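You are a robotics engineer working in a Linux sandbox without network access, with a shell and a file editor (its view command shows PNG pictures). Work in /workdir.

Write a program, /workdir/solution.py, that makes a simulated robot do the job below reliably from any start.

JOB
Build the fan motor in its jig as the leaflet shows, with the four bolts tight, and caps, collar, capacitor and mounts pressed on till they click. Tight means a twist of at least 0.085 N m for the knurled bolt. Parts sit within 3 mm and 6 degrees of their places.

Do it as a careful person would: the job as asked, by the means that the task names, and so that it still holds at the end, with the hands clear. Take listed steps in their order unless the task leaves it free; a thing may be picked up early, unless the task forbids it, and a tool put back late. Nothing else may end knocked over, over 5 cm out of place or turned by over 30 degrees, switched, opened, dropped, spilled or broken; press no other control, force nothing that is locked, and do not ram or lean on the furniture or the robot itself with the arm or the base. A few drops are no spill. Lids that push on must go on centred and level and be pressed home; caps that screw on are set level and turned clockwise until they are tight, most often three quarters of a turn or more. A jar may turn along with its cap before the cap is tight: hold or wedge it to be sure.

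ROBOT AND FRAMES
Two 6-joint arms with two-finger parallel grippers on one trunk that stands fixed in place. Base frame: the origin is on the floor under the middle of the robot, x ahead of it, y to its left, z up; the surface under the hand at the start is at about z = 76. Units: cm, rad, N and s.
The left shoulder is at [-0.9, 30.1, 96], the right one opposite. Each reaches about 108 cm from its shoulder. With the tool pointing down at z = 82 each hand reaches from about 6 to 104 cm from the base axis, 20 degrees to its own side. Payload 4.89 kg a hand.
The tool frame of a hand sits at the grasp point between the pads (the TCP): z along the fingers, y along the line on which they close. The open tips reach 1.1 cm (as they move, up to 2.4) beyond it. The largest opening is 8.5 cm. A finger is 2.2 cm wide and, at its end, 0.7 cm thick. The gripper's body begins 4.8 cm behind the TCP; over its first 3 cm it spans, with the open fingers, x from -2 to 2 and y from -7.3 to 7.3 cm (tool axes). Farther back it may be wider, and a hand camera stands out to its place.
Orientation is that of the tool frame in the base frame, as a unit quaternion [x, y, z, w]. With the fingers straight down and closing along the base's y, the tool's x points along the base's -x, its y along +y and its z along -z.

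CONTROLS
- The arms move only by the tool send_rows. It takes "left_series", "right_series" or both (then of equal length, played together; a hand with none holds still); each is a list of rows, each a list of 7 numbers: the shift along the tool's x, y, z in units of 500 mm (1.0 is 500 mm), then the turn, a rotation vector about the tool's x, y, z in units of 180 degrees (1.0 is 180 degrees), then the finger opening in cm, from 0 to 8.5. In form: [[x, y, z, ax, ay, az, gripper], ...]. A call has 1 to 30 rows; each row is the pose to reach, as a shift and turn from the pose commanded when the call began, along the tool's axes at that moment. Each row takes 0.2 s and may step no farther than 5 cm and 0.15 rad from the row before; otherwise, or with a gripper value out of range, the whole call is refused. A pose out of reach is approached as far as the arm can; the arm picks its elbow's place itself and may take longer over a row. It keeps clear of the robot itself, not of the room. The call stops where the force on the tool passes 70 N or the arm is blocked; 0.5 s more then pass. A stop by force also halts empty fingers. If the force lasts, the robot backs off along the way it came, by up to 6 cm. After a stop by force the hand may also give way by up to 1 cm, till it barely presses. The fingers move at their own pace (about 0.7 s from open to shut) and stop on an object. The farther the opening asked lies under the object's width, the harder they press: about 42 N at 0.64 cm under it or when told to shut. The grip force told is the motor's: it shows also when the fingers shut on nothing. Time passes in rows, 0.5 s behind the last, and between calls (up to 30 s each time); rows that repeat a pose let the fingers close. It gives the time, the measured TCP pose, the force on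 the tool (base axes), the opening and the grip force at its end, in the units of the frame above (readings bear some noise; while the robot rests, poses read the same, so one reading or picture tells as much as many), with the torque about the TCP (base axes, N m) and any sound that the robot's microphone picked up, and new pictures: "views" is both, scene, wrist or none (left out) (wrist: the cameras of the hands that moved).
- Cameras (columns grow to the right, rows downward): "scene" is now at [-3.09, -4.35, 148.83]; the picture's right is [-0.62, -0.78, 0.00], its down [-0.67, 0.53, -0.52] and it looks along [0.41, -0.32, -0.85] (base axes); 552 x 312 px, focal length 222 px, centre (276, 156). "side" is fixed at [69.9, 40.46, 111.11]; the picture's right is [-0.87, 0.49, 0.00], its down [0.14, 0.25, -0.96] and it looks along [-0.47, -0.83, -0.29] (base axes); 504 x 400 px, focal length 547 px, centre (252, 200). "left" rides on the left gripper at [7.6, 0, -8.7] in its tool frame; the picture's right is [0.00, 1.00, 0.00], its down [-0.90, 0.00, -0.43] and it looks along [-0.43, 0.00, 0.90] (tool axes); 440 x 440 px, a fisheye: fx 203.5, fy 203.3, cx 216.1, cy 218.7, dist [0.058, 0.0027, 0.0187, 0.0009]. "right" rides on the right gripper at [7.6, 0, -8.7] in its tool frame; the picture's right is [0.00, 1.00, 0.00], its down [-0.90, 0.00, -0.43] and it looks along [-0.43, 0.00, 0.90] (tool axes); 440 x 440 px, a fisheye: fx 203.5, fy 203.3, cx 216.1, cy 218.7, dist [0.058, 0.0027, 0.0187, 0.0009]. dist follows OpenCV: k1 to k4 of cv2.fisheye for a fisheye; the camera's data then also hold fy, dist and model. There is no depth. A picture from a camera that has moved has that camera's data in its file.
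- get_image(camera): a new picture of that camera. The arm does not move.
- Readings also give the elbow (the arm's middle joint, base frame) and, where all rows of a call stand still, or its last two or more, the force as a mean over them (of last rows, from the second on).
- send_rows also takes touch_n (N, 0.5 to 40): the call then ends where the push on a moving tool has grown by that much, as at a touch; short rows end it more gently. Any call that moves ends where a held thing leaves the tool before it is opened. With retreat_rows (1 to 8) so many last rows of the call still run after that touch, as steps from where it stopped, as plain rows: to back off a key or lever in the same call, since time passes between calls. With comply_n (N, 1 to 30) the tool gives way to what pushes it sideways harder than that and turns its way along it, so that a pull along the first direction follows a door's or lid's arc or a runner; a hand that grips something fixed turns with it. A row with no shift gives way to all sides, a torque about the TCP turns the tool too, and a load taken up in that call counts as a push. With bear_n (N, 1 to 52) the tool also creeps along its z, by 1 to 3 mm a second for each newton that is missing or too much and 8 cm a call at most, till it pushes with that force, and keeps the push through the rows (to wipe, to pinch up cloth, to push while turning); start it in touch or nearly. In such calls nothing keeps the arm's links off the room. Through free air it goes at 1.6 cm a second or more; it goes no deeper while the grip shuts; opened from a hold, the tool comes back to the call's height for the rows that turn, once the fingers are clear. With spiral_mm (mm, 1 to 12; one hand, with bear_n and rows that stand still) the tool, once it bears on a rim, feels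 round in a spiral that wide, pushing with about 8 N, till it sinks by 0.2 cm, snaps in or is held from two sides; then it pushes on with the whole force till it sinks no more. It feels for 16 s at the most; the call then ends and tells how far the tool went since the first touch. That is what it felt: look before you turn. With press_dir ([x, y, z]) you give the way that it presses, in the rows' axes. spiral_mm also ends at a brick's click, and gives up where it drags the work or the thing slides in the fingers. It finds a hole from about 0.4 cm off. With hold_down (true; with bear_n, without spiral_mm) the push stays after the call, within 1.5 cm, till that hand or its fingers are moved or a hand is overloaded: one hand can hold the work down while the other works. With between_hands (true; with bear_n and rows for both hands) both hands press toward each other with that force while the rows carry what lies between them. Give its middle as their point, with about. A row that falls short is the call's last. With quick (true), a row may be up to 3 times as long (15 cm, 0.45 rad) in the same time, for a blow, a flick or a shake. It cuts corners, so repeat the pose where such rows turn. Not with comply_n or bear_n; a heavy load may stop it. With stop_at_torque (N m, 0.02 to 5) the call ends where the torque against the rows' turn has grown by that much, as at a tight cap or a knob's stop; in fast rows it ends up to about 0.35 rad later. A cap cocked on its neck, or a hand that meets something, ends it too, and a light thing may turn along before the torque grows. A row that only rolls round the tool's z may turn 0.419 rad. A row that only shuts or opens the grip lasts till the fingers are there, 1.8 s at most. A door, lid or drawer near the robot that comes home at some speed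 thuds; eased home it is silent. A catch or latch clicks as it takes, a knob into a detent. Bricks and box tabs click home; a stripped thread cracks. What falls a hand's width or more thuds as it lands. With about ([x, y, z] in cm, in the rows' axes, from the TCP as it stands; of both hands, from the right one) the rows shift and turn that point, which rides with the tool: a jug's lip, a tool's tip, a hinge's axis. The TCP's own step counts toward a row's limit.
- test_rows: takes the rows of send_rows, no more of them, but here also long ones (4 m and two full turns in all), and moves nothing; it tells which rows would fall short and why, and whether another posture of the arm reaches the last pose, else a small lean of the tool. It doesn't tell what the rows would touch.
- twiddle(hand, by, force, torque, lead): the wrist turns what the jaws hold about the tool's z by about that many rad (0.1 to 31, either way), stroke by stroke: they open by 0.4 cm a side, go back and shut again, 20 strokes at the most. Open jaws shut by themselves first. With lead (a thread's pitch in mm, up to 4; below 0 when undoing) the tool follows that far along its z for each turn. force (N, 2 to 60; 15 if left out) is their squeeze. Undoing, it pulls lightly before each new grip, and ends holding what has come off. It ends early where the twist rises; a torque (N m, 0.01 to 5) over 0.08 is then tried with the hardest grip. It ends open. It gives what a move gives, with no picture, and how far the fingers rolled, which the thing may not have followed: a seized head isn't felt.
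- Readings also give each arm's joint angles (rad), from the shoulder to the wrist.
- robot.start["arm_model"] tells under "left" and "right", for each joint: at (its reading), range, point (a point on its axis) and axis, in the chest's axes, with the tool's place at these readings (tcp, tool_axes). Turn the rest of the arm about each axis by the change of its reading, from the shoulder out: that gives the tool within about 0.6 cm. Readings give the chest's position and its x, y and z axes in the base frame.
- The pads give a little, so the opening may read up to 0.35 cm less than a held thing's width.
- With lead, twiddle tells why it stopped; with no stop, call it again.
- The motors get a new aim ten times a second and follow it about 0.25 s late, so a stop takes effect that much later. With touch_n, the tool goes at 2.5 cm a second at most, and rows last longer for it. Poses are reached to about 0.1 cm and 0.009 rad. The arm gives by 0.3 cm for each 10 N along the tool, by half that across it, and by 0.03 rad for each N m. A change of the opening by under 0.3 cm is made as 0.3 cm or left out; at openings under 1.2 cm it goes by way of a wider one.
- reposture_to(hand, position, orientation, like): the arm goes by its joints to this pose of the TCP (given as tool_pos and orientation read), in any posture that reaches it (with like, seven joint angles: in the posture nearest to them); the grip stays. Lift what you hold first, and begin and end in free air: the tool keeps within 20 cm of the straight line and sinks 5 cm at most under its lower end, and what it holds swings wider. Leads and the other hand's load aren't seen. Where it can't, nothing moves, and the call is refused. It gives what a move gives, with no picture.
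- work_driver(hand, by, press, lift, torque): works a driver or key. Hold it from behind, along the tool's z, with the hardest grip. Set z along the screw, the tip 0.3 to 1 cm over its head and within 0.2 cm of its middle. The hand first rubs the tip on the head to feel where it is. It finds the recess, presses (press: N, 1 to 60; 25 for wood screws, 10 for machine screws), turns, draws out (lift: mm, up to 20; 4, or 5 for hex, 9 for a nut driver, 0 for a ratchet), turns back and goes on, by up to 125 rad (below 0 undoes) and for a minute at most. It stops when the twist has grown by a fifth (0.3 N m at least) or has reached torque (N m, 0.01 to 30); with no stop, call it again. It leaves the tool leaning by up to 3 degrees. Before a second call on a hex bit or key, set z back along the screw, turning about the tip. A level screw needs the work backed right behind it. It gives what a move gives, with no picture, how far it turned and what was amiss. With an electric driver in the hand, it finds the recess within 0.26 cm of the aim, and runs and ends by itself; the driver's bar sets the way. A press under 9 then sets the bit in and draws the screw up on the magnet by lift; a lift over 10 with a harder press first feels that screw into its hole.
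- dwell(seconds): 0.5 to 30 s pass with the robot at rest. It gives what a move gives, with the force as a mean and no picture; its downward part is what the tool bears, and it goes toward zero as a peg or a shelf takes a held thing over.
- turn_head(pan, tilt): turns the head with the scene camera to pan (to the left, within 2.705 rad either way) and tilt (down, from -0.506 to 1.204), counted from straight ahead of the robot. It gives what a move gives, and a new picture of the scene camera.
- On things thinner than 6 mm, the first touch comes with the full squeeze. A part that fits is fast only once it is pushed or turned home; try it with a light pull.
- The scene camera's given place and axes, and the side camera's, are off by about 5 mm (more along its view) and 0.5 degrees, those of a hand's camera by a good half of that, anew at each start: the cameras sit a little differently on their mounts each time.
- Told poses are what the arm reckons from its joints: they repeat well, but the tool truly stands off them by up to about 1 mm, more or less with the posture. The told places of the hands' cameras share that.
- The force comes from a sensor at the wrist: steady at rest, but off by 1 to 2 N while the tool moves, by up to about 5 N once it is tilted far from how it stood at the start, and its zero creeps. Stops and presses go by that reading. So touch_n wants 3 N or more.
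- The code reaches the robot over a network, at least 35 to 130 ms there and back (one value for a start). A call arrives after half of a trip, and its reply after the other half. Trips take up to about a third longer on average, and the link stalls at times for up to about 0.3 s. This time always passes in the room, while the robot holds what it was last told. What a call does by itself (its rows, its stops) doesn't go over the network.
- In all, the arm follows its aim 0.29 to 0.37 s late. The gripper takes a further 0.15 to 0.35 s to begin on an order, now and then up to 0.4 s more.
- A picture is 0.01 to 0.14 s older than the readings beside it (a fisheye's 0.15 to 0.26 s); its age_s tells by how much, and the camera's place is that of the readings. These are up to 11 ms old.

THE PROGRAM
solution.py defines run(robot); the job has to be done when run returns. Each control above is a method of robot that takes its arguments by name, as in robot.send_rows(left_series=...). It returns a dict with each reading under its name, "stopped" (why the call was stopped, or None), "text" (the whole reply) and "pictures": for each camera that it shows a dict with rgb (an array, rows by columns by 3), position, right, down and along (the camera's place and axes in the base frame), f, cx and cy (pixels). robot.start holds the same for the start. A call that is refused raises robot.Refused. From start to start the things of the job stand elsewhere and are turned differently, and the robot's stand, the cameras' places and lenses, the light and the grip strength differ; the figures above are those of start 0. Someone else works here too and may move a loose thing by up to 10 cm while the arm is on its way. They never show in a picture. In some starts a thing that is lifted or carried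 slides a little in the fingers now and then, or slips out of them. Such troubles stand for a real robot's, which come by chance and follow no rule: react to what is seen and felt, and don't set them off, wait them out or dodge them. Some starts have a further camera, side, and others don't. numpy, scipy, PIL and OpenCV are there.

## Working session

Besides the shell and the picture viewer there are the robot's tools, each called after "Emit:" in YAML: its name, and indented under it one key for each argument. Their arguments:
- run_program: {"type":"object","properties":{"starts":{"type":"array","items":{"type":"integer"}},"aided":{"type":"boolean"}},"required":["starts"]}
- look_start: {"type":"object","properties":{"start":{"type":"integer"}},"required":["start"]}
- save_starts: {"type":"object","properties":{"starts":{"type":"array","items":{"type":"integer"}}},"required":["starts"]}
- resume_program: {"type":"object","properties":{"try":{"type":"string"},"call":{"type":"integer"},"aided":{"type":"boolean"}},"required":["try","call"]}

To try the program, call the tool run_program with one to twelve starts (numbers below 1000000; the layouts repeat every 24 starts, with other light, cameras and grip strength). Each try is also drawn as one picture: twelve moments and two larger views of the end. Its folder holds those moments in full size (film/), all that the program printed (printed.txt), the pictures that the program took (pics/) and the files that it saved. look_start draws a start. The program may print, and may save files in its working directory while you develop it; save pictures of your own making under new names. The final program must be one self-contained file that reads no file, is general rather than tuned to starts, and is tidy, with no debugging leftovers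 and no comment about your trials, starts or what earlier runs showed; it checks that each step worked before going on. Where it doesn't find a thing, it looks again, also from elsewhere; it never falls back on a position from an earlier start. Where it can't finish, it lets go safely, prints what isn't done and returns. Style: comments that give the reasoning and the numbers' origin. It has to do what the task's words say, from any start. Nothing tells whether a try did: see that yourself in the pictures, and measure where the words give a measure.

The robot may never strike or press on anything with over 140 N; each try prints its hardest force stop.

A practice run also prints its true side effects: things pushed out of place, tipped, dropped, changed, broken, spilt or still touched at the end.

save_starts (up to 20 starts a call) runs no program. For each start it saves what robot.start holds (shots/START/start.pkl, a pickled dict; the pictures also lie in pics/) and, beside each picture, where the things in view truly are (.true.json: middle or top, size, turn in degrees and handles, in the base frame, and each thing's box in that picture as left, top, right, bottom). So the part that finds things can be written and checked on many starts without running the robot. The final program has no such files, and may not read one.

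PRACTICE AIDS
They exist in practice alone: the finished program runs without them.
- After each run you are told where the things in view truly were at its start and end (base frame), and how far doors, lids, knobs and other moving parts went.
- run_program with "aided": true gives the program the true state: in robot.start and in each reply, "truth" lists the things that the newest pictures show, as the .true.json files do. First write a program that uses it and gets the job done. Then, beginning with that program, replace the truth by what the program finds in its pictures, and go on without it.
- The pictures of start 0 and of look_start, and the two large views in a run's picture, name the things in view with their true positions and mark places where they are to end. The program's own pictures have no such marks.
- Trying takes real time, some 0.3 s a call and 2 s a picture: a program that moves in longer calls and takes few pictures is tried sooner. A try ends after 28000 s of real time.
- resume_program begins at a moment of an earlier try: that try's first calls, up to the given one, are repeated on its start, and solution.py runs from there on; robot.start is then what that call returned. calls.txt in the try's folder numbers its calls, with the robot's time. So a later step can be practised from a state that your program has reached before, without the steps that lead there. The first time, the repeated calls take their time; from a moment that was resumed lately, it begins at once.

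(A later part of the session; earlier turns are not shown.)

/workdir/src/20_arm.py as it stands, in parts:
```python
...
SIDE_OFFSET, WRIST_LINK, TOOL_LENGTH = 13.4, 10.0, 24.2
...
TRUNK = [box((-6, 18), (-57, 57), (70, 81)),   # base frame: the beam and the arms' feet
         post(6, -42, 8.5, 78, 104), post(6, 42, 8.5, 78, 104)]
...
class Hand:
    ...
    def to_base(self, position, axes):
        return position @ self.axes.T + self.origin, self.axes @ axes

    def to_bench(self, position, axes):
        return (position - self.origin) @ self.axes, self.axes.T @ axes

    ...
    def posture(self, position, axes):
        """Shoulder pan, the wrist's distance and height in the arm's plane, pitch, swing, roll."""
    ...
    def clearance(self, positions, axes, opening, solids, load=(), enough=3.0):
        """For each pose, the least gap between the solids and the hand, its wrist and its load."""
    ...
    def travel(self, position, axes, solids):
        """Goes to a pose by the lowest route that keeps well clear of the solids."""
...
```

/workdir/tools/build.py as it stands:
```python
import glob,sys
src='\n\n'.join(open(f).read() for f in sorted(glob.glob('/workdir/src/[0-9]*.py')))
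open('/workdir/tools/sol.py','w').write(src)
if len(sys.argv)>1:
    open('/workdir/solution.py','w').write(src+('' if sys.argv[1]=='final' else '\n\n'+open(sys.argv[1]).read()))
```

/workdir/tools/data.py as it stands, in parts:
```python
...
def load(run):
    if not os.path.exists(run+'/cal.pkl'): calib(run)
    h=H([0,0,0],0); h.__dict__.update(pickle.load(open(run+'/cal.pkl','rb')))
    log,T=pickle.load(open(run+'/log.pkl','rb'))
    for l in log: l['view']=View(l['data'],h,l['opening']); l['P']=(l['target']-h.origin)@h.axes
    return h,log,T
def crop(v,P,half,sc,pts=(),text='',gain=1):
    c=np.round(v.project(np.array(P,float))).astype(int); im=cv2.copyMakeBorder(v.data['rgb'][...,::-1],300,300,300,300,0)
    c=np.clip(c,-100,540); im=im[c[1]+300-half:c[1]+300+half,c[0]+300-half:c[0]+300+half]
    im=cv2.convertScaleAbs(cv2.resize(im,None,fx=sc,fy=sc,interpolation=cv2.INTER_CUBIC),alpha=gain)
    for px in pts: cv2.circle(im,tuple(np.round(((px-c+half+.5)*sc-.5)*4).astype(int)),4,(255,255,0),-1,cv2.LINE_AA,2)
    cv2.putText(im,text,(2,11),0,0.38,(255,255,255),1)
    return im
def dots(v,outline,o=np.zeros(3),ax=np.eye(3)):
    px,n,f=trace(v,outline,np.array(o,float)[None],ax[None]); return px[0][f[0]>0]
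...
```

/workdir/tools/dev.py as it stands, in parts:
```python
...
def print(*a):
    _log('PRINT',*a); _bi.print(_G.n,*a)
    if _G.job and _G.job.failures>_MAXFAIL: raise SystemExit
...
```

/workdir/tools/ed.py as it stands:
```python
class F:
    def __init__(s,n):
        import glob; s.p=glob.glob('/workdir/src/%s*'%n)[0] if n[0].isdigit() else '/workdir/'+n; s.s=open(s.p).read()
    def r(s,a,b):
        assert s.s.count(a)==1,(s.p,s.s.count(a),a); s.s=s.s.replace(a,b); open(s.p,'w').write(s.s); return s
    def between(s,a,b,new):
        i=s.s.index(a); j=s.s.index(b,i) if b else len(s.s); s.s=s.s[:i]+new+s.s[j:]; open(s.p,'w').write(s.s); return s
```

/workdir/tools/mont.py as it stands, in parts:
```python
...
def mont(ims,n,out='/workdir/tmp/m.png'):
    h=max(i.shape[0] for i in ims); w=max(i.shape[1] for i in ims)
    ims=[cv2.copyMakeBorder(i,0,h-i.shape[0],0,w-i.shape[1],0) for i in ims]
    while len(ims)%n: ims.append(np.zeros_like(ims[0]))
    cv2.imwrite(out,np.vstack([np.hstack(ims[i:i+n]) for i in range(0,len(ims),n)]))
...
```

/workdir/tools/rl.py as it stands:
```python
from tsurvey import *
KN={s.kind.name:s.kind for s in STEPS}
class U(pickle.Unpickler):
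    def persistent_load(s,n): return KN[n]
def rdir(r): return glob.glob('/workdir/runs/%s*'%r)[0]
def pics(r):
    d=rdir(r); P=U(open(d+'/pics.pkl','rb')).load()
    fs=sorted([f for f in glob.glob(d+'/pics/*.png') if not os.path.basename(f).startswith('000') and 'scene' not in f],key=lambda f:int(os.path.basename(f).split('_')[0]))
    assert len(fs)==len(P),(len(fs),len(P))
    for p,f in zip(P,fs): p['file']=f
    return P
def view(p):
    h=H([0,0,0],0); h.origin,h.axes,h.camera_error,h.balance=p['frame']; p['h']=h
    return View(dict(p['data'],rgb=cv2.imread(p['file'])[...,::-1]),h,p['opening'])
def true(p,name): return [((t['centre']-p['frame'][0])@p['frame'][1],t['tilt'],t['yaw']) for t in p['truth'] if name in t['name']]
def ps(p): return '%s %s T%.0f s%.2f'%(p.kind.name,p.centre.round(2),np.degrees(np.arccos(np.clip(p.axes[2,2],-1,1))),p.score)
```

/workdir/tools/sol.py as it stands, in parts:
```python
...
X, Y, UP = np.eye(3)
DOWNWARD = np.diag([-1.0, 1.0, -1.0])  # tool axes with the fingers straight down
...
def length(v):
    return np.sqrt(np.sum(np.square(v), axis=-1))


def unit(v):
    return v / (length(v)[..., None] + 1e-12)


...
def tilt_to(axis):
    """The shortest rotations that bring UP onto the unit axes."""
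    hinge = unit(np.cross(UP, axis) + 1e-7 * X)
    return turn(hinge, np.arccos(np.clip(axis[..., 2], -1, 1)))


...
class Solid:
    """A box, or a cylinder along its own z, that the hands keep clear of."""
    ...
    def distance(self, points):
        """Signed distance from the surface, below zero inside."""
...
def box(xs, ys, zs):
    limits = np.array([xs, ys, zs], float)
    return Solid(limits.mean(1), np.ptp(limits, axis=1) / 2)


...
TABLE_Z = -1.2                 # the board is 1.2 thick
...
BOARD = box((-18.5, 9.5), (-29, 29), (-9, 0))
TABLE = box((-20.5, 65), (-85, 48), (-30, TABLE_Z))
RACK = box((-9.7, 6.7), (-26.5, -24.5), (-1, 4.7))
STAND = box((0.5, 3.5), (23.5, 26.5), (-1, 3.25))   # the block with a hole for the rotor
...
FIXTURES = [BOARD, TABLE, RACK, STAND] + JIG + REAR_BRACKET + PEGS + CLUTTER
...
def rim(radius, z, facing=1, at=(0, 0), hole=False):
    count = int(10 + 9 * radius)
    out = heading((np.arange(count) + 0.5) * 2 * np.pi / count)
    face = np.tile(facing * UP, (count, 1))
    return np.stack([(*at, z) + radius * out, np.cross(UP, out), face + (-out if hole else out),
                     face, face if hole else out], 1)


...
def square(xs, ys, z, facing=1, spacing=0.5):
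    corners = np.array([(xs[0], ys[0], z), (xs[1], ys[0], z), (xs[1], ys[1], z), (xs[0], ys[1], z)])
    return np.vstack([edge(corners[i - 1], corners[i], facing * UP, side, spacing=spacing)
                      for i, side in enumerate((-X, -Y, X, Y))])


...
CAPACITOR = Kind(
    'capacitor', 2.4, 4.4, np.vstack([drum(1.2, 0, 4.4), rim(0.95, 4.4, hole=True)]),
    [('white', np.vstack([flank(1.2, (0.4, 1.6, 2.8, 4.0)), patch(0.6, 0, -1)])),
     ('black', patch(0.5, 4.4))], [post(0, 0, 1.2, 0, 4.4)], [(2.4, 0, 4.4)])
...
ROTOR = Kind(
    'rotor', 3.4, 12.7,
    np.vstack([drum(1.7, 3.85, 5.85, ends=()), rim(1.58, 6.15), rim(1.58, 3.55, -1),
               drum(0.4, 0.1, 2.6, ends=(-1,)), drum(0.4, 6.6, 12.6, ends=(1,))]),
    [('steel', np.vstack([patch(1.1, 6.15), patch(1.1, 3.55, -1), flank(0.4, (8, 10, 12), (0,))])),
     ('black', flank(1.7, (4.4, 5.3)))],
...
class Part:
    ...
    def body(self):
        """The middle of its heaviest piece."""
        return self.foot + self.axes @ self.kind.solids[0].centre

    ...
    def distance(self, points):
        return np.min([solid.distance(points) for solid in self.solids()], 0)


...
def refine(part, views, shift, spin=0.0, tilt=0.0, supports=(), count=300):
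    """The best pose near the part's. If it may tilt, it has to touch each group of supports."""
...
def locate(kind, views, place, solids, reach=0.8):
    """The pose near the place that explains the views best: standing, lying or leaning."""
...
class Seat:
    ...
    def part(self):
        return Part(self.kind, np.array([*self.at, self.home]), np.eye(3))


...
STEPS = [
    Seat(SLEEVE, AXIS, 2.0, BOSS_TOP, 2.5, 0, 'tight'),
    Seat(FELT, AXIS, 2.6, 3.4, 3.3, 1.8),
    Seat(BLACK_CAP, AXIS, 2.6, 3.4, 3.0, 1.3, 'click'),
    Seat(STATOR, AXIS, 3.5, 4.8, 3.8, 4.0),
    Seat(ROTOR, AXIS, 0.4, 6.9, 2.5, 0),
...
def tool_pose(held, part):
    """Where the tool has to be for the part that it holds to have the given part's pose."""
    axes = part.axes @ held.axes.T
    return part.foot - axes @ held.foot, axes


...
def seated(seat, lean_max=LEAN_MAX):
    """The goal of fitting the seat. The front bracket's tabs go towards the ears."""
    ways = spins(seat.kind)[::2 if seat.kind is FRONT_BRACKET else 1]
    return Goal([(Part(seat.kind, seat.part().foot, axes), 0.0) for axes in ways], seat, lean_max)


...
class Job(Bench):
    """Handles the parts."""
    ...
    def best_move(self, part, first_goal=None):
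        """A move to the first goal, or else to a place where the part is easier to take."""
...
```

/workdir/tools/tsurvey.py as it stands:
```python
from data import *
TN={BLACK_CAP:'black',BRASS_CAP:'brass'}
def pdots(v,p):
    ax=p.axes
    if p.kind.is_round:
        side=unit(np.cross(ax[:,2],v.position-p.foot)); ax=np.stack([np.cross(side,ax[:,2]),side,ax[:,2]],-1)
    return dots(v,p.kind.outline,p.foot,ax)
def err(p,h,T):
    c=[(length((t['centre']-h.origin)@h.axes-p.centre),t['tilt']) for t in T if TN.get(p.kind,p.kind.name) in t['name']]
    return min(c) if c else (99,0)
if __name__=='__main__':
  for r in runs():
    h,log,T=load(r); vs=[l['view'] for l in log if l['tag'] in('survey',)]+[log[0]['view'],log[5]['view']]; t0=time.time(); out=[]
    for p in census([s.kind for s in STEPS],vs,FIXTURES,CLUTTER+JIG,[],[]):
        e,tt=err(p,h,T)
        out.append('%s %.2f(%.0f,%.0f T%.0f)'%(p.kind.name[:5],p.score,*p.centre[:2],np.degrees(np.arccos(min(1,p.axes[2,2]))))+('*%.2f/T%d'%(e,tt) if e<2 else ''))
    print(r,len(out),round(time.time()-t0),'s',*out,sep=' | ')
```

View /workdir/tmp/m.png

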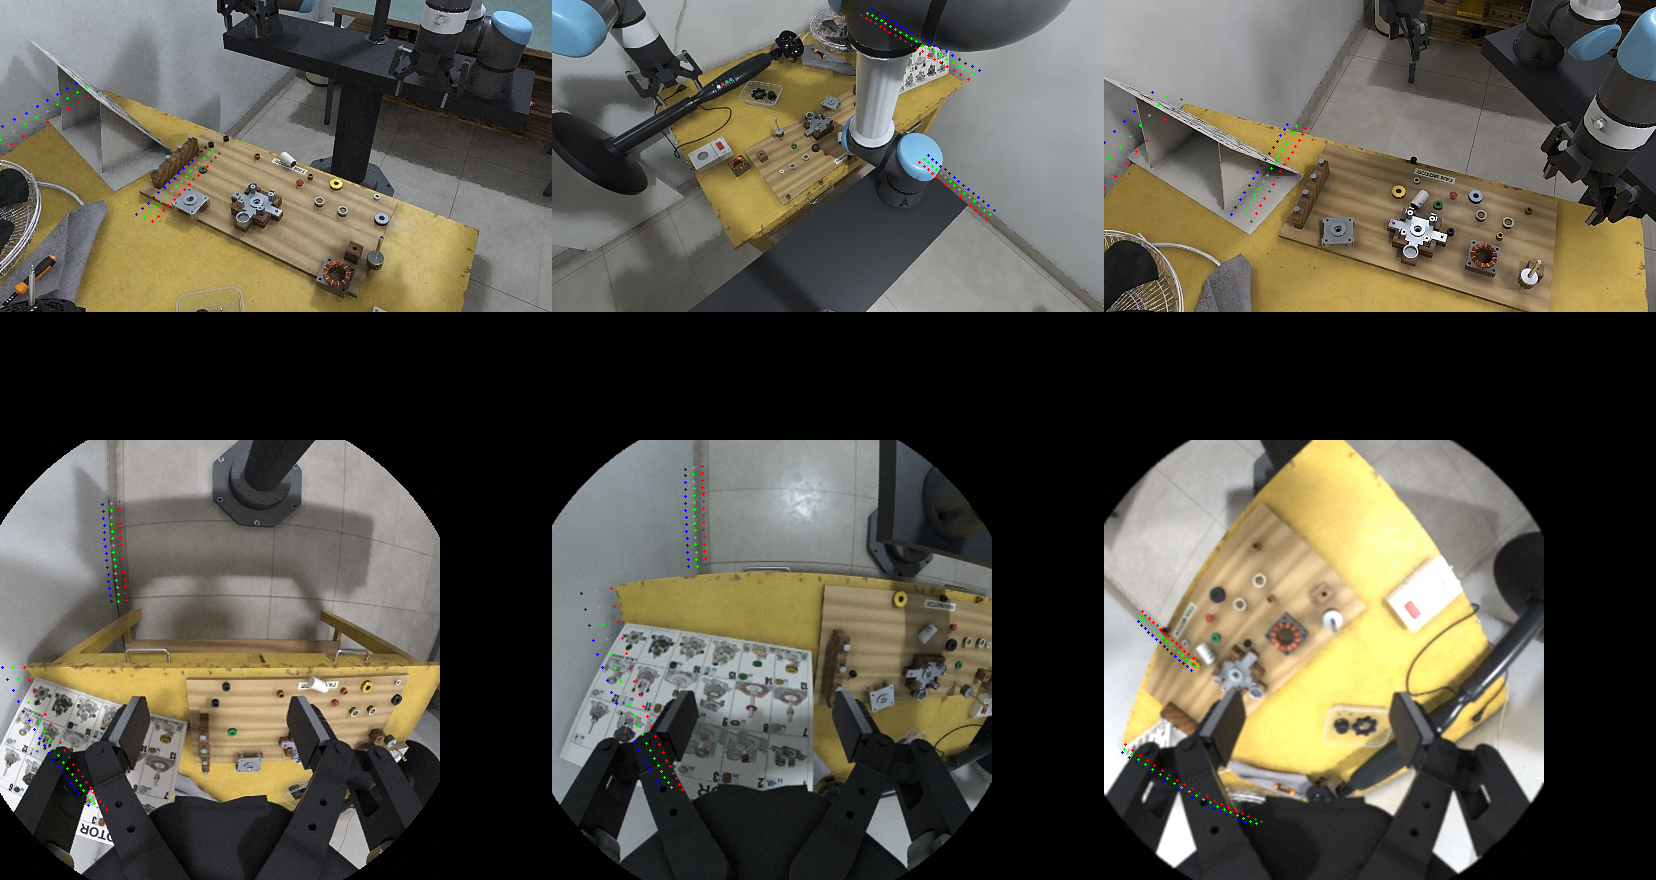

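```bash
cd /workdir && cat > tmp/e.py <<'E'
from ed import F
f=F('10')
f.r("TABLE = box((-20.5, 65), (-85, 48), (-30, TABLE_Z))","TABLE = box((-20.5, 65), (-75, 48), (-30, TABLE_Z))\nWALL = box((-150, 65), (-100, -75), (-77, 150))")
f.r("[BOARD, TABLE, RACK, STAND]","[BOARD, TABLE, WALL, RACK, STAND]")
f=F('20')
f.r("""        self.held = None                  # the part in the fingers, in the tool frame
""","""        self.held = None                  # the part in the fingers, in the tool frame
        self.barred = []                  # base frame: places that the wrist has failed to reach
        start, end = PARKED_ARM * self.mirror
        self.body = TRUNK + [Solid((start + end) / 2, (9, 9, length(end - start) / 2),
                                   tilt_to(unit(end - start)), is_round=True)]
""")
f.r("GIVE = 0.032 ","PARKED_ARM = np.array([(20, 41, 88), (13, 19, 143)])   # the other upper arm, while that hand waits\nGIVE = 0.032 ")
f.r("for s in TRUNK]","for s in self.body]")
f.r("""        stretch = np.hypot(out, up)
""","""        stretch, wrist = np.hypot(out, up), position - TOOL_LENGTH * axes[..., 2]
""")
f.r("""(np.abs(swing) < 1.1) & (np.abs(pitch) < 1.4))""","""(np.abs(swing) < 1.1) & (np.abs(pitch) < 1.4)
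                & np.all([length(wrist - place) > 8 for place in self.barred], axis=0))""")
f.r("# base frame: places that the wrist","# places that the wrist")
f.r("""                if self.held or 'left the tool' not in stop:
""","""                if 'out of reach' in stop and -axes[-1, 2, 2] < 0.95:
                    self.barred.append(positions[-1] - TOOL_LENGTH * axes[-1, :, 2])
                if self.held or 'left the tool' not in stop:
""")
f.r("""        self.travel(*self.to_bench(np.array([28.0, -68, 120]) * self.mirror, DOWNWARD), solids)
""","""        position, axes = self.to_bench(np.array([28.0, -68, 120]) * self.mirror, DOWNWARD)
        # The hand is 11 cm in radius, and needs room to swing as it leaves.
        position += max(20 - WALL.distance(position), 0) * (Y + 0.8 * X)
        self.travel(position, axes, solids)
""")
f=F('40')
f.r("""    return trials[np.argsort(-scores)[:4]].mean(0), scores.max()
""","""    best = trials[np.argsort(-scores)[:4]]
    return best[np.all(np.abs(best - best[0]) <= 0.5 * spread, 1)].mean(0), scores.max()
""")
E
./py tmp/e.py; python3 tools/build.py; cat >> tools/rl.py <<'E'
class FakeRobot:
    start={h+k:v for h in ('left_','right_') for k,v in (('tool_pos',[0,0,0]),('orientation',[0,1,0,0]),('grip_width',8.5))}
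def job_at(r,n):
    st=U(open(rdir(r)+'/state_%d.pkl'%n,'rb')).load(); j=Job(FakeRobot); Hs={h.name:h for h in j.hands}
    for d in st['hands']: Hs[d['name']].__dict__.update({k:x for k,x in d.items() if k!='body'})
    j.hands=[Hs[d['name']] for d in st['hands']]; j.steps=STEPS[st['i']:]; j.fitted=[x.part() for x in STEPS[:st['i']]]; j.loose=st['loose'] and [Part(*p) for p in st['loose']]
    return j
E
cat > tmp/t1.py <<'E'
from rl import *
j=job_at('028_start25',350); p=[p for p in j.loose if p.kind is CAPACITOR][0]
full=[h.body for h in j.hands]
for h in j.hands: h.body=h.body[:-1]
for k in range(2):
    m=j.best_move(p,seated(STEPS[16],0.3))
    for h,b in zip(j.hands,full): h.body=b
    pos,ax=tool_pose(m.held,m.start); print(m.hand.name,m.cost,m.hand.to_base(pos-24.2*ax[:,2],ax)[0],m.hand.posture(pos,ax),m.hand.clearance(pos[None]+3*UP,ax,3.4,[],enough=20))
E
./py tmp/t1.py; tools/L 028_start25 366 410 | grep -v PRINT; tools/L 028_start0 200 228;  tools/L 028_start45 200 235
```

```text
right 3.037762462383502 [25.134 30.53  94.372] [ 1.133 64.934  2.988  0.48  -0.814  0.95 ] [-6]
right 3.3362468295817336 [ 32.356  22.338 102.387] [ 0.988 58.283  7.467  0.108 -0.378 -1.857] [2]
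366 814     send_rows {} right hand out of reach, approached as far as the arm can: row 19 (row 19: the arm would meet the other arm; short by 0.1 cm and 0.07 rad)
374 833  exam capacitor [-11.6  26.5   1.2] T90 s1.23 
374 833  pick right c3.3 L45/45 op1.0 held [-1.17  0.    0.72] to [ 5.2 14.   0. ] T0
375 843     send_rows {} right hand out of reach, approached as far as the arm can: row 24 (row 24: the arm would meet the other arm; short by 0.1 cm and 0.105 rad)
390 875 STOCK 3 / 3 capac(-12,27 T90 1.20) | rubbe(-7,2 T0 1.28) | rubbe(-11,-10 T0 1.29)
396 890  exam capacitor [-11.6   26.49   1.2 ] T90 s1.21 
396 890  pick right c3.4 L45/45 op1.0 held [1.17 0.   0.72] to [ 5.2 14.   0. ] T0
397 900     send_rows {} right hand out of reach, approached as far as the arm can: row 23 (row 23: the arm would meet the other arm; short by 0.4 cm and 0.157 rad)
404 914  exam capacitor [-11.61  26.51   1.2 ] T90 s1.20 
404 914  pick right c5.0 L45/45 op1.0 held [-2.24  0.    1.94] to [5.8 0.  2. ] T0
405 923     send_rows {} right hand out of reach, approached as far as the arm can: row 26 (row 26: the arm would meet the other arm; short by 0.0 cm and 0.157 rad)
405 923 END real 1773 cpu 112
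200 391    w 1.47 38.0 miss [0.02 0.   0.03]
202 396    inhand TRUE[-0.01  0.02  0.01] T0 w 1.47
203 398    touch True foot [ 0.05 -0.02 12.86] [ 0.   0.3 -0.2]
204 415     send_rows {'bear_n': 10, 'spiral_mm': 3} the right tool went since the first touch: [-0.11, -0.22, -0.36]
204 415    bear (10, 3) [-0.04 -0.22 13.14] [-0.24  0.38  7.01] 1.47
206 417    touch True foot [-0.07 -0.14 12.41] [0.4 0.5 0. ]
210 423    touch True tips [ 0.03 -0.07 13.75] [-0.5  0.4  0.8]
211 426    bear (20,) [ 0.09 -0.06 13.59] [-0.57  0.56 17.1 ] 0.97
212 428    bear (20,) [ 0.18 -0.04 13.55] [-0.55  0.6  20.18] 0.99
213 430    bear (30,) [ 0.22  0.07 13.53] [-0.75  1.31 29.05] 0.81
214 432    bear (40,) [ 0.19  0.11 13.  ] [-0.63  0.38 36.32] 0.69
215 435    bear (40,) [ 0.2   0.14 12.98] [-0.58 -0.25 40.08] 0.69
216 437    bear (50,) [ 0.21  0.06 12.94] [-0.65 -0.6  48.68] 0.69
217 439    bear (52,) [ 0.18  0.09 12.94] [-0.35 -0.47 51.53] 0.69
218 441     send_rows {} stopped in row 3 (right hand): the held thing left the tool; the commanded pose is now the measured one
218 441 PRINT Trying again: the sleeve bearing is loose or too high (3.34 cm).
220 444    touch True tips [ 0.06  0.02 13.  ] [-0.4  0.6  0.6]
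221 446    bear (20,) [ 0.17  0.05 12.93] [-0.44  1.18 17.63] 0.87
222 448    bear (30,) [ 0.22  0.06 12.87] [-0.55  1.16 28.56] 0.92
223 450    bear (40,) [ 0.17  0.12 12.75] [-0.82  0.26 38.17] 1.03
224 453    bear (50,) [ 0.17  0.06 11.71] [-0.71 -0.86 41.95] 1.08
225 455    bear (50,) [ 0.05 -0.01 11.25] [-0.13 -1.23 46.59] 1.03
226 458    bear (50,) [ 0.   -0.12 10.43] [-0.15 -0.72 45.13] 0.97
227 460    bear (50,) [-0.09 -0.09  9.49] [-1.28  0.76 43.31] 0.92
228 462     send_rows {} stopped in row 5 (right hand): the held thing left the tool; the commanded pose is now the measured one
200 426    inhand TRUE[-0.01 -0.07 -0.02] T3 w 3.31
201 428    touch True foot [ 2.   25.01  3.16] [ 3.03 -1.64  0.5 ]
202 437     send_rows {'bear_n': 10, 'spiral_mm': 3} the left tool went since the first touch: [-0.12, -0.25, -2.96] stopped in row 8 (left hand): it sank and bears again, or is held from two sides; the commanded pose is
202 437    bear (10, 3) [ 1.87 24.25  5.15] [ 2.77 -0.47  2.84] 3.31
204 439    touch True foot [ 1.64 24.99  0.15] [ 2.82 -1.15 -0.6 ]
209 448  exam rotor [ 1.7  24.87  6.35] T0 s0.90 TRUE[-0.09  0.15  0.08] T0
209 448  pick left c0.1 L0/0 op1.0 held [0.   0.   7.86] to [0.  0.  0.4] T0
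215 462    w 0.76 35.9 miss [-0.04  0.   -0.07]
217 468    inhand TRUE[-0.05 -0.02  0.11] T0 w 0.76
219 476    touch False foot [0.01 0.02 0.22] [ 0.29  0.42 -1.  ]
223 482    touch True tips [-0.02 -0.01 13.07] [ 0.21 -0.21  0.6 ]
224 483 STEP 5 nylon spacer real 732 cpu 90
228 490  exam nylon spacer [-18.02  13.86   0.5 ] T0 s1.32 TRUE[-0.02  0.02 -0.07] T0
228 490  pick left c0.5 L0/0 op1.0 held [0.  0.  0.5] to [0.  0.  6.5] T0
235 501    w 1.47 28.4 miss [-0.01  0.   -0.07]
```

```bash
cd /workdir && cat > tools/S <<'E'
#!/bin/bash
# S step glob
for d in /workdir/runs/$2; do echo "== $(basename $d)"; awk -v s=$1 '$3=="STEP"{on=($4==s)} on&&$3!="STEP"' $d/log.txt | grep -v "send_rows {} stops so far: [0-9]*, the hardest at [0-9]* N$" | grep -E "${3:-.}" | cut -c1-${4:-170}; done
E
chmod +x tools/S; tools/S 8 "02[18]_start[147]*" "touch|bear|inhand|pick"; tools/S 0 "02[8]_start*" "touch|bear \(|inhand"; grep -rn "sleeve" runs/01[3-9]*/printed.txt | head -20
```

```text
== 021_start7
224 436  exam sleeve bearing [-13.1   22.63   0.7 ] T0 s1.04 TRUE[-0.03  0.02 -0.  ] T0
224 436  pick right c0.6 L0/0 op1.0 held [0.   0.   0.75] to [0.  0.  8.2] T0
233 453    inhand TRUE[-0.02 -0.02 -0.05] T0 w 1.47
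234 455    touch True foot [ 0.1  -0.02 12.71] [-0.43 -0.71 -2.  ]
238 461    touch True tips [ 0.   -0.   13.95] [-0.07 -0.49 -0.5 ]
239 463    bear (20,) [ 0.14 -0.02 13.09] [-0.26 -0.68 13.08] 0.8
240 465    bear (20,) [ 0.07 -0.05 12.17] [-0.15 -0.67 15.37] 0.8
241 468    bear (20,) [ 0.08 -0.03 11.31] [-0.12 -0.68 15.34] 0.8
242 470    bear (20,) [ 0.15 -0.03 10.54] [-0.43 -0.73 15.48] 0.8
243 472    bear (20,) [ 0.09 -0.04 10.  ] [-0.99 -0.69 17.03] 0.83
244 474    bear (20,) [ 0.09 -0.05  9.56] [-0.6  -0.47 18.19] 0.83
== 028_start14
219 482  exam sleeve bearing [-15.22  -9.01   0.7 ] T0 s1.16 TRUE[0.06 0.07 0.06] T0
219 482  pick left c0.6 L0/0 op1.0 held [0.   0.   0.75] to [0.  0.  8.2] T0
224 494     send_rows {'touch_n': 4} stops so far: 1, the hardest at 70 N
228 501    inhand TRUE[0.02 0.07 0.11] T0 w 1.48
229 507     send_rows {'touch_n': 4} stops so far: 1, the hardest at 70 N
229 507    touch False foot [-0.03 -0.01  8.18] [0.4 0.3 2.9]
233 516    touch True tips [0.04 0.   9.59] [0.  0.3 1.7]
== 028_start45
285 607  exam sleeve bearing [-3.16 21.43  0.7 ] T0 s1.10 TRUE[-0.13  0.01 -0.07] T0
285 607  pick left c0.6 L0/0 op1.0 held [0.   0.   0.75] to [0.  0.  8.2] T0
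294 622    inhand TRUE[-0.01 -0.02 -0.06] T0 w 1.47
295 625    touch True foot [-0.03 -0.16 12.9 ] [ 0.14 -0.14  0.2 ]
296 642     send_rows {'bear_n': 10, 'spiral_mm': 3} the left tool went since the first touch: [-0.13, -0.07, -0.43]
296 642    bear (10, 3) [-0.18 -0.05 13.24] [-0.09  0.86  7.48] 1.47
298 644    touch True foot [-0.22 -0.05 12.45] [ 0.28 -0.43  0.2 ]
302 649    touch True tips [ 0.05 -0.   13.84] [-0.64 -0.35  0.8 ]
303 652    bear (20,) [ 0.07 -0.15 13.67] [-0.5   0.43 16.21] 0.99
304 654    bear (20,) [ 0.12 -0.13 13.64] [-0.44  0.33 19.45] 0.99
305 656    bear (30,) [ 0.07 -0.11 12.85] [-0.28  0.3  25.2 ] 0.97
306 658    bear (30,) [ 0.1  -0.14 12.04] [-0.35  0.41 25.45] 0.97
307 661    bear (30,) [ 0.12 -0.1  11.2 ] [-0.32  0.55 25.5 ] 0.97
308 663    bear (30,) [ 0.11 -0.12 10.37] [-0.08  0.47 25.39] 0.97
309 665    bear (30,) [ 0.13 -0.07 10.03] [-0.39  1.23 27.68] 0.99
310 667    bear (30,) [0.08 0.01 9.56] [-0.58  0.63 27.62] 0.97
== 028_start0
43 97    inhand TRUE[-0.05  0.    0.02] T1 w 1.47
44 99    touch True foot [ 0.03 -0.02  2.38] [ 0.5 -0.1 -0.9]
48 105    touch True tips [-0.03  0.03  3.75] [0.1 0.3 0.3]
49 107    bear (20,) [-0.02  0.01  3.39] [-1.14  1.03 15.93] 0.0
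== 028_start14
50 145     send_rows {'touch_n': 4} stops so far: 1, the hardest at 70 N
54 151    inhand TRUE[0.01 0.13 0.17] T0 w 1.48
55 154    touch True foot [-0.04 -0.08  2.38] [0.41 1.1  1.2 ]
59 160    touch True tips [-0.   -0.01  3.84] [1.   0.29 1.1 ]
60 163    bear (20,) [ 0.04 -0.04  3.55] [-0.49  0.81 15.29] 0.0
61 165    bear (20,) [ 0.03 -0.04  3.55] [-0.37  0.85 19.68] 0.0
62 168    bear (30,) [ 0.05 -0.04  3.37] [-1.22  0.59 27.41] 0.0
== 028_start25
64 182    inhand TRUE[ 0.02 -0.01  0.04] T1 w 1.49
65 184    touch True foot [-0.04 -0.03  2.4 ] [ 0.14 -0.    1.1 ]
69 190    touch True tips [0.06 0.04 3.81] [-0.42  0.    1.  ]
70 193    bear (20,) [ 0.14 -0.01  3.58] [-1.3   0.34 16.2 ] 0.0
71 195    bear (20,) [ 0.14 -0.01  3.58] [-1.1   0.43 19.82] 0.0
72 197    bear (30,) [ 0.12 -0.    3.35] [-1.48  0.75 27.92] 0.0
== 028_start45
75 198    inhand TRUE[-0.07 -0.04 -0.14] T0 w 1.47
76 200    touch True foot [ 0.03 -0.02  2.43] [ 0.14 -0.28  0.5 ]
80 205    touch True tips [-0.08  0.03  3.79] [-0.14 -0.56  0.5 ]
81 208    bear (20,) [-0.01 -0.04  3.38] [-0.93  0.92 15.33] 0.0
runs/013_start7/printed.txt:4:pick sleeve bearing [-4.72 17.3   0.7 ]
runs/013_start7/printed.txt:9:   TRUE sleeve bearing [ 0.02 -0.02  3.1 ] [2.4 3.8] 0 -9.0 [1.5, 1.5, 1.4]
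runs/013_start7/printed.txt:11:   TRUE sleeve bearing [ 0.02 -0.02  2.7 ] [2.  3.4] 0 -9.0 [1.5, 1.5, 1.4]
runs/015_start7/printed.txt:12:pick sleeve bearing [-13.2   22.68   0.7 ]
runs/015_start7/printed.txt:17:   TRUE sleeve bearing [ 0.02 -0.02 13.3 ] [12.6 14. ] 1 -49.0 [1.5, 1.5, 1.4]
runs/015_start7/printed.txt:21:   TRUE sleeve bearing [ 0.02 -0.02 13.2 ] [12.5 13.9] 1 -49.0 [1.5, 1.5, 1.4]
runs/015_start7/printed.txt:23:   TRUE sleeve bearing [ 0.09 -0.09 12.3 ] [11.6 13. ] 0 -49.0 [1.5, 1.5, 1.4]
runs/015_start7/printed.txt:25:   TRUE sleeve bearing [ 0.09 -0.09  9.9 ] [ 9.2 10.6] 0 -49.0 [1.5, 1.5, 1.4]
runs/017_start7/printed.txt:1:pick sleeve bearing [-13.2   22.68   0.7 ]
runs/017_start7/printed.txt:6:   TRUE sleeve bearing [ 0.02 -0.02 13.3 ] [12.6 14. ] 1 40.0 [1.5, 1.5, 1.4]
runs/017_start7/printed.txt:11:   TRUE sleeve bearing [ 0.02 -0.02 12.7 ] [11.9 13.5] 5 40.0 [1.5, 1.5, 1.4]
runs/017_start7/printed.txt:13:   TRUE sleeve bearing [ 0.02 -0.02 12.1 ] [11.3 12.8] 4 40.0 [1.5, 1.5, 1.4]
runs/017_start7/printed.txt:15:   TRUE sleeve bearing [ 0.02 -0.02  9.9 ] [ 9.2 10.7] 2 37.0 [1.5, 1.5, 1.4]
runs/018_start7/printed.txt:9:   TRUE sleeve bearing [-0.05  0.05  9.9 ] [ 9.2 10.6] 1 37.0 [1.5, 1.5, 1.4]
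runs/018_start7/printed.txt:11:   TRUE sleeve bearing [-0.05  0.05  9.3 ] [ 8.6 10. ] 1 37.0 [1.5, 1.5, 1.4]
runs/018_start7/printed.txt:13:   TRUE sleeve bearing [-0.05  0.05  8.9 ] [8.2 9.6] 0 37.0 [1.5, 1.5, 1.4]
runs/018_start7/printed.txt:15:   TRUE sleeve bearing [-0.05  0.05  8.9 ] [8.2 9.6] 0 37.0 [1.5, 1.5, 1.4]
runs/018_start7/printed.txt:17:   TRUE sleeve bearing [-0.05  0.05  8.9 ] [8.2 9.6] 0 37.0 [1.5, 1.5, 1.4]
runs/018_start7/printed.txt:19:   TRUE sleeve bearing [-0.05  0.05  8.9 ] [8.2 9.6] 0 37.0 [1.5, 1.5, 1.4]
```

```bash
cd /workdir && sed -i "s/send_rows {} stops so far/send_rows {[^}]*} stops so far/" tools/S tools/L; tools/S 4 "028_start*" "touch|bear|inhand|pick" | grep -v " exam"; for s in 5 6 7; do tools/S $s "028_start*" "touch T|touch F|bear|inhand|pick |heard"; done
```

```text
== 028_start0
112 209  pick right c0.0 L0/0 op1.0 held [0.   0.   9.79] to [0.  0.  0.4] T0
120 223    inhand TRUE[ 0.06 -0.03 -0.08] T0 w 0.81
122 231    touch True foot [0.04 0.01 0.47] [-0.3  0.1 -2. ]
126 237    touch True tips [ 0.04  0.02 13.09] [0.2 0.3 0.9]
== 028_start14
126 277  pick left c0.0 L0/0 op1.0 held [0.   0.   9.79] to [0.  0.  0.4] T0
134 295    inhand TRUE[0.17 0.08 0.05] T0 w 0.8
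136 303    touch True foot [-0.03 -0.03  0.41] [-0.3  0.4  0.3]
140 310    touch True tips [ 0.04 -0.01 13.08] [0.4 0.2 1. ]
== 028_start25
148 337  pick right c0.0 L0/0 op1.0 held [0.   0.   9.79] to [0.  0.  0.4] T0
156 354    inhand TRUE[ 0.02 -0.02  0.08] T0 w 0.81
158 362    touch False foot [0.02 0.02 0.42] [-0.57 -0.28  2.  ]
162 369    touch True tips [ 0.    0.01 13.06] [ 0.21 -0.07  1.2 ]
== 028_start45
183 379  pick left c3.2 L23/68 op1.0 held [-4.32  0.    1.21] to [ 2. 25.  0.] T0
192 401  pick left c3.6 L23/68 op1.0 held [4.94 0.   1.25] to [ 2. 25.  0.] T0
200 426    inhand TRUE[-0.01 -0.07 -0.02] T3 w 3.31
201 428    touch True foot [ 2.   25.01  3.16] [ 3.03 -1.64  0.5 ]
202 437     send_rows {'bear_n': 10, 'spiral_mm': 3} the left tool went since the first touch: [-0.12, -0.25, -2.96] stopped in row 8 (left hand): it sank and bears again
202 437    bear (10, 3) [ 1.87 24.25  5.15] [ 2.77 -0.47  2.84] 3.31
204 439    touch True foot [ 1.64 24.99  0.15] [ 2.82 -1.15 -0.6 ]
209 448  pick left c0.1 L0/0 op1.0 held [0.   0.   7.86] to [0.  0.  0.4] T0
217 468    inhand TRUE[-0.05 -0.02  0.11] T0 w 0.76
219 476    touch False foot [0.01 0.02 0.22] [ 0.29  0.42 -1.  ]
223 482    touch True tips [-0.02 -0.01 13.07] [ 0.21 -0.21  0.6 ]
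== 028_start0
131 245  pick right c0.6 L0/0 op1.0 held [0.  0.  0.5] to [0.  0.  6.5] T0
140 261    inhand TRUE[ 0.01 -0.    0.02] T0 w 1.47
141 263    touch True foot [-0.04 -0.07 13.08] [-0.4  0.1 -0.2]
142 277     send_rows {'bear_n': 10, 'spiral_mm': 3} the right tool went since the first touch: [0.02, 0.34, -0.06] stopped in row 8 (right hand): it sank and bears again
142 277    bear (10, 3) [0.09 0.27 6.96] [-0.24  0.37  4.74] 1.47
144 279    touch False foot [0.08 0.24 6.46] [-0.3 -0.4  1.8]
148 289    touch True tips [0.03 0.04 7.47] [-0.1  0.4  0.7]
== 028_start14
145 319  pick left c0.6 L0/0 op1.0 held [0.  0.  0.5] to [0.  0.  6.5] T0
154 334    inhand TRUE[0.02 0.07 0.1 ] T0 w 1.48
156 343    touch True foot [ 0.02 -0.03  6.49] [0.3 0.3 0.8]
160 353    touch True tips [ 0.03 -0.    7.49] [0.2 0.2 1.3]
== 028_start25
167 378  pick right c0.6 L0/0 op1.0 held [0.  0.  0.5] to [0.  0.  6.5] T0
176 393    inhand TRUE[ 0.01 -0.09  0.09] T0 w 1.49
178 402    touch True foot [ 0.   -0.02  6.49] [ 0.21 -0.5   0.6 ]
182 414    touch True tips [0.05 0.01 7.5 ] [ 0.14 -0.    0.8 ]
== 028_start45
228 490  pick left c0.5 L0/0 op1.0 held [0.  0.  0.5] to [0.  0.  6.5] T0
237 505    inhand TRUE[-0.03 -0.03 -0.08] T0 w 1.47
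239 513    touch True foot [-0.01 -0.    6.53] [0.   0.42 0.5 ]
243 523    touch True tips [ 0.01 -0.03  7.49] [0.07 0.35 1.5 ]
== 028_start0
151 293  pick right c0.3 L6/6 op1.0 held [ 0.    0.   -0.32] to [0.  0.  7.5] T0
160 305    inhand TRUE[-0.01  0.03 -0.02] T0 w 1.89
161 312    touch True foot [-0.01  0.01  7.49] [0.  0.4 0.7]
165 322    touch True tips [0.   0.04 7.67] [-0.4  0.4  0.8]
== 028_start14
163 358  pick left c0.0 L0/0 op1.0 held [ 0.    0.   -0.33] to [0.  0.  7.5] T0
172 371    inhand TRUE[-0.01  0.05  0.11] T0 w 1.89
173 378    touch False foot [ 0.03 -0.    7.49] [0.4 0.5 3.1]
177 389    touch True tips [ 0.04 -0.    7.7 ] [0.6 0.5 1.3]
== 028_start25
185 418  pick right c0.0 L0/0 op1.0 held [ 0.    0.   -0.33] to [0.  0.  7.5] T0
194 431    inhand TRUE[-0.01  0.02  0.09] T0 w 1.89
195 437    touch False foot [ 0.01 -0.02  7.5 ] [-0.21  0.21  3.4 ]
199 448    touch True tips [-0.01 -0.03  7.7 ] [-0.35  0.07  1.4 ]
== 028_start45
246 527  pick left c0.0 L0/0 op1.0 held [ 0.    0.   -0.23] to [0.  0.  7.5] T0
255 538    inhand TRUE[-0.09 -0.02 -0.07] T2 w 1.89
256 546    touch True foot [-0.01 -0.02  7.48] [0.36 0.35 1.2 ]
260 555    touch True tips [ 0.01 -0.    7.71] [-0.56  0.29  1.  ]
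== 028_start0
171 332  pick right c0.1 L0/0 op1.0 held [0.   0.   1.35] to [0.  0.  5.7] T0
179 347    inhand TRUE[-0.05  0.04 -0.02] T1 w 6.21
181 355    touch True foot [ 0.05 -0.06  6.24] [-0.1  0.2 -0.1]
182 358     send_rows {'bear_n': 10, 'spiral_mm': 3} the right tool went since the first touch: [-0.08, 0.02, -0.52] stopped in row 8 (right hand): it sank and bears agai
182 358    bear (10, 3) [-0.03 -0.03  7.1 ] [-1.13  0.67  5.6 ] 6.21
184 360    touch False foot [-0.04 -0.01  5.71] [-1.4  0.4  3.8]
188 369    touch True tips [ 0.02 -0.01  8.78] [-0.3  0.5 -0.2]
== 028_start14
184 408  pick left c1.6 L30/30 op1.0 held [-0.97  0.    1.09] to [ 0.1 15.   0. ] T0
192 424    inhand TRUE[-0.01  0.07  0.06] T0 w 6.21
193 427    touch False foot [ 0.15 14.96  0.02] [1.   0.69 2.9 ]
200 438  pick left c0.0 L0/0 op1.0 held [0.   0.   0.85] to [0.  0.  5.7] T0
208 453    inhand TRUE[0.08 0.01 0.08] T0 w 6.15
210 462    touch True foot [ 0.04 -0.03  5.72] [0.3 0.2 0.9]
214 473    touch True tips [-0.04  0.06  8.81] [0.5 0.5 1.5]
== 028_start25
207 469  pick right c0.2 L4/6 op1.0 held [-0.2   0.    1.34] to [  4.1 -13.    0. ] T0
215 484    inhand TRUE[-0.01 -0.06 -0.2 ] T1 w 6.21
216 487    touch True foot [  4.11 -12.94   0.26] [ 0.71 -0.14  0.3 ]
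223 497  pick right c0.0 L0/0 op1.0 held [0.   0.   1.35] to [0.  0.  5.7] T0
231 511    inhand TRUE[0.03 0.02 0.01] T0 w 6.21
233 520    touch True foot [-0.05 -0.04  5.73] [ 0.28 -0.    0.6 ]
237 530    touch True tips [ 0.04 -0.    8.8 ] [0.  0.  1.1]
== 028_start45
266 565  pick left c0.2 L3/3 op1.0 held [-0.1   0.    0.85] to [0.  0.  5.7] T0
274 580    inhand TRUE[-0.07  0.02 -0.07] T0 w 6.16
276 589    touch True foot [0.03 0.03 5.72] [-0.28  0.28  0.2 ]
280 598    touch True tips [ 0.05 -0.04  8.82] [-0.21  0.21  0.7 ]
```

```bash
cd /workdir && for d in runs/021_start7 runs/028_*; do echo $d $(awk '$3=="STEP"{s=$4} /heard/{sub(/.*heard: /,""); printf "%s:%s ", s, $1}' $d/log.txt); done; grep -E "^22[6-9] |^23[0-4] " runs/028_start14/calls.txt | tr '\n' ' '; for s in 2 14 15; do tools/S $s "028_start*" "touch T|touch F|bear \(" 90; done
```

```text
runs/021_start7 2:snap 11:thud,
runs/028_start0 2:snap 14:snap 15:snap 16:snap 17:snap 18:snap
runs/028_start14 2:snap 14:snap 15:snap 16:snap 17:snap 18:snap
runs/028_start25 2:snap 14:snap 15:snap
runs/028_start45 2:snap 14:snap 15:snap 16:snap 17:snap 18:snap
226 497.2 s send_rows 227 500.8 s send_rows 228 500.9 s get_image 229 507.0 s send_rows 230 508.6 s send_rows 231 510.3 s send_rows 232 511.8 s send_rows 233 516.0 s send_rows 234 517.7 s send_rows == 028_start0
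81 154    touch True foot [-0.03  0.03  2.76] [-0.3  0.4  0.2]
85 159    touch True tips [0.02 0.01 3.76] [-0.2  0.3  0.4]
86 162    bear (20,) [ 0.05 -0.02  3.73] [-0.94  0.83 18.64] 1.36
87 164    bear (30,) [ 0.01 -0.    3.62] [-1.26  0.88 28.58] 1.36
== 028_start14
95 222    touch True foot [-0.08 -0.01  2.73] [ 0.3 -0.2  1.2]
99 228    touch True tips [ 0.05 -0.02  3.79] [ 0.5 -0.   1.8]
100 230    bear (20,) [ 0.1  -0.04  3.75] [-0.26  0.47 16.2 ] 1.24
101 233    bear (30,) [ 0.08 -0.01  3.66] [ 0.08  1.01 27.9 ] 1.28
== 028_start25
105 249    touch True foot [ 0.01 -0.01  2.73] [-0.14  0.28  1.  ]
109 256    touch True tips [ 0.04 -0.04  3.8 ] [ 0.07 -0.07  1.1 ]
110 259    bear (20,) [ 0.06 -0.03  3.75] [-1.77  0.4  16.85] 1.35
111 261    bear (30,) [-0.05  0.    3.64] [-1.3   0.33 27.79] 1.35
== 028_start45
116 265    touch True foot [-15.28  25.01   0.08] [ 0.07 -0.07  0.5 ]
131 286    touch True foot [ 0.   -0.02  2.81] [-0.43 -0.14  1.1 ]
135 293    touch True tips [0.02 0.01 3.78] [-0.28 -0.14  1.9 ]
136 296    bear (20,) [0.01 0.02 3.56] [-0.47  0.53 17.01] 1.52
== 028_start0
260 523    touch True foot [ 0.05 -0.06  8.95] [-0.2 -0.1  0.3]
264 532    touch True tips [ 0.   -0.01  9.97] [0.  0.2 0.5]
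265 534    bear (20,) [ 0.03 -0.05  9.83] [-1.82  0.59 17.65] 1.56
== 028_start14
266 581    touch True foot [0.06 0.01 8.97] [0.2 0.3 1.4]
270 590    touch True tips [-0.01 -0.01  9.97] [ 0.2 -0.2  1.7]
271 593    bear (20,) [-0.   -0.05  9.83] [-1.27 -0.11 16.04] 1.48
== 028_start25
308 687    touch True foot [-15.34 -17.     0.33] [ 0.49 -0.07  0.  ]
323 714    touch True foot [ 0.04 -0.04  8.95] [ 0.35 -0.07  0.7 ]
327 724    touch True tips [-0.03  0.02  9.97] [ 0.35 -0.21  1.2 ]
328 726    bear (20,) [-0.02  0.03  9.84] [-0.84  0.66 16.81] 1.43
== 028_start45
342 726    touch True foot [-0.03 -0.02  9.23] [-0.64 -0.07 -0.9 ]
346 734    touch True tips [ 0.06 -0.02  9.98] [-0.56  0.29  0.6 ]
347 736    bear (20,) [ 0.07 -0.07  9.94] [-0.86  1.21 17.04] 1.52
348 738    bear (30,) [ 0.06 -0.03  9.83] [-1.05  1.36 28.19] 1.56
== 028_start0
280 558    touch True foot [ 0.03  0.01 12.82] [-0.5  0.2 -0.7]
281 577    bear (10, 3) [-0.25 -0.08 10.14] [-0.45  0.74  6.1 ] 2.16
283 579    touch True foot [-0.28 -0.07 10.03] [0.3 0.6 0.6]
287 586    touch True tips [ 0.04 -0.   10.86] [-0.1  0.3 -0.1]
288 589    bear (20,) [ 0.1  -0.01 10.73] [-0.84  1.42 17.8 ] 1.15
== 028_start14
286 619    touch True foot [ 0.   -0.04 12.79] [ 0.4  0.4 -0.5]
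287 639    bear (10, 3) [ 0.4   0.24 10.24] [0.15 0.89 7.15] 2.19
289 641    touch True foot [-0.01  0.2  10.02] [ 0.1 -0.   1.3]
293 649    touch True tips [ 0.02 -0.01 10.89] [ 0.6 -0.2  1.7]
294 652    bear (20,) [ 0.01 -0.04 10.79] [-0.03  0.27 16.2 ] 1.21
== 028_start25
343 755    touch True foot [ 0.06 -0.01  9.99] [ 0.14 -0.28  0.9 ]
347 763    touch True tips [-0.03 -0.02 10.91] [-0.07 -0.21  0.5 ]
348 765    bear (20,) [ 0.07 -0.03 10.88] [-1.29 -0.32 17.22] 1.16
349 768    bear (30,) [ 0.01 -0.02 10.77] [-0.61  0.09 27.76] 1.16
== 028_start45
363 764    touch True foot [-0.05  0.03 12.79] [-0.14  0.28 -0.8 ]
364 782    bear (10, 3) [-0.31 -0.16 10.12] [-0.27  0.41  6.84] 2.21
366 784    touch True foot [-0.28 -0.14 10.03] [ 0.07 -0.21  0.9 ]
370 792    touch True tips [ 0.02 -0.01 10.93] [-0.28 -0.14  1.3 ]
371 794    bear (20,) [ 0.1  -0.02 10.78] [-0.55  0.96 16.79] 1.2
```

```bash
cd /workdir && cat > tmp/t1.py <<'E'
from rl import *
ims=[]
O=np.vstack([square((0.5,3.5),(23.5,26.5),3.25),rim(0.45,3.25,at=(2,25),hole=True),square((0.5,3.5),(23.5,26.5),0,-1)])
c=np.array([2,25,3.25])
for r in ('028_start45','028_start25','028_start14','028_start0'):
    P=pics(r); V=[(length((np.array(p['data']['position'])-p['frame'][0])@p['frame'][1]-c),i) for i,p in enumerate(P) if p['n']>60]
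    for d,i in sorted(V)[:3]:
        v=view(P[i]); ims.append(crop(v,c,50,3,dots(v,O),text='%s %d'%(r[-2:],P[i]['n'])))
P=pics('028_start45'); Q=[p for p in P if 176<p['n']<=185]; vs=[view(p) for p in Q]; f=locate(ROTOR,vs[:3],np.array([21,21.,0]),FIXTURES); s=refine(f,vs[3:],0.6,count=150); print(ps(f),ps(s),ps(refine(f,vs[3:],0.1,count=40)))
for v in vs: ims.append(crop(v,f.centre,150,1,pdots(v,f)))
mont(ims,4)
E
./py tmp/t1.py
```

```text
rotor [19.7  20.87  0.3 ] T98 s0.86 rotor [19.58 21.    0.3 ] T98 s0.72 rotor [19.58 21.    0.3 ] T98 s0.72
```

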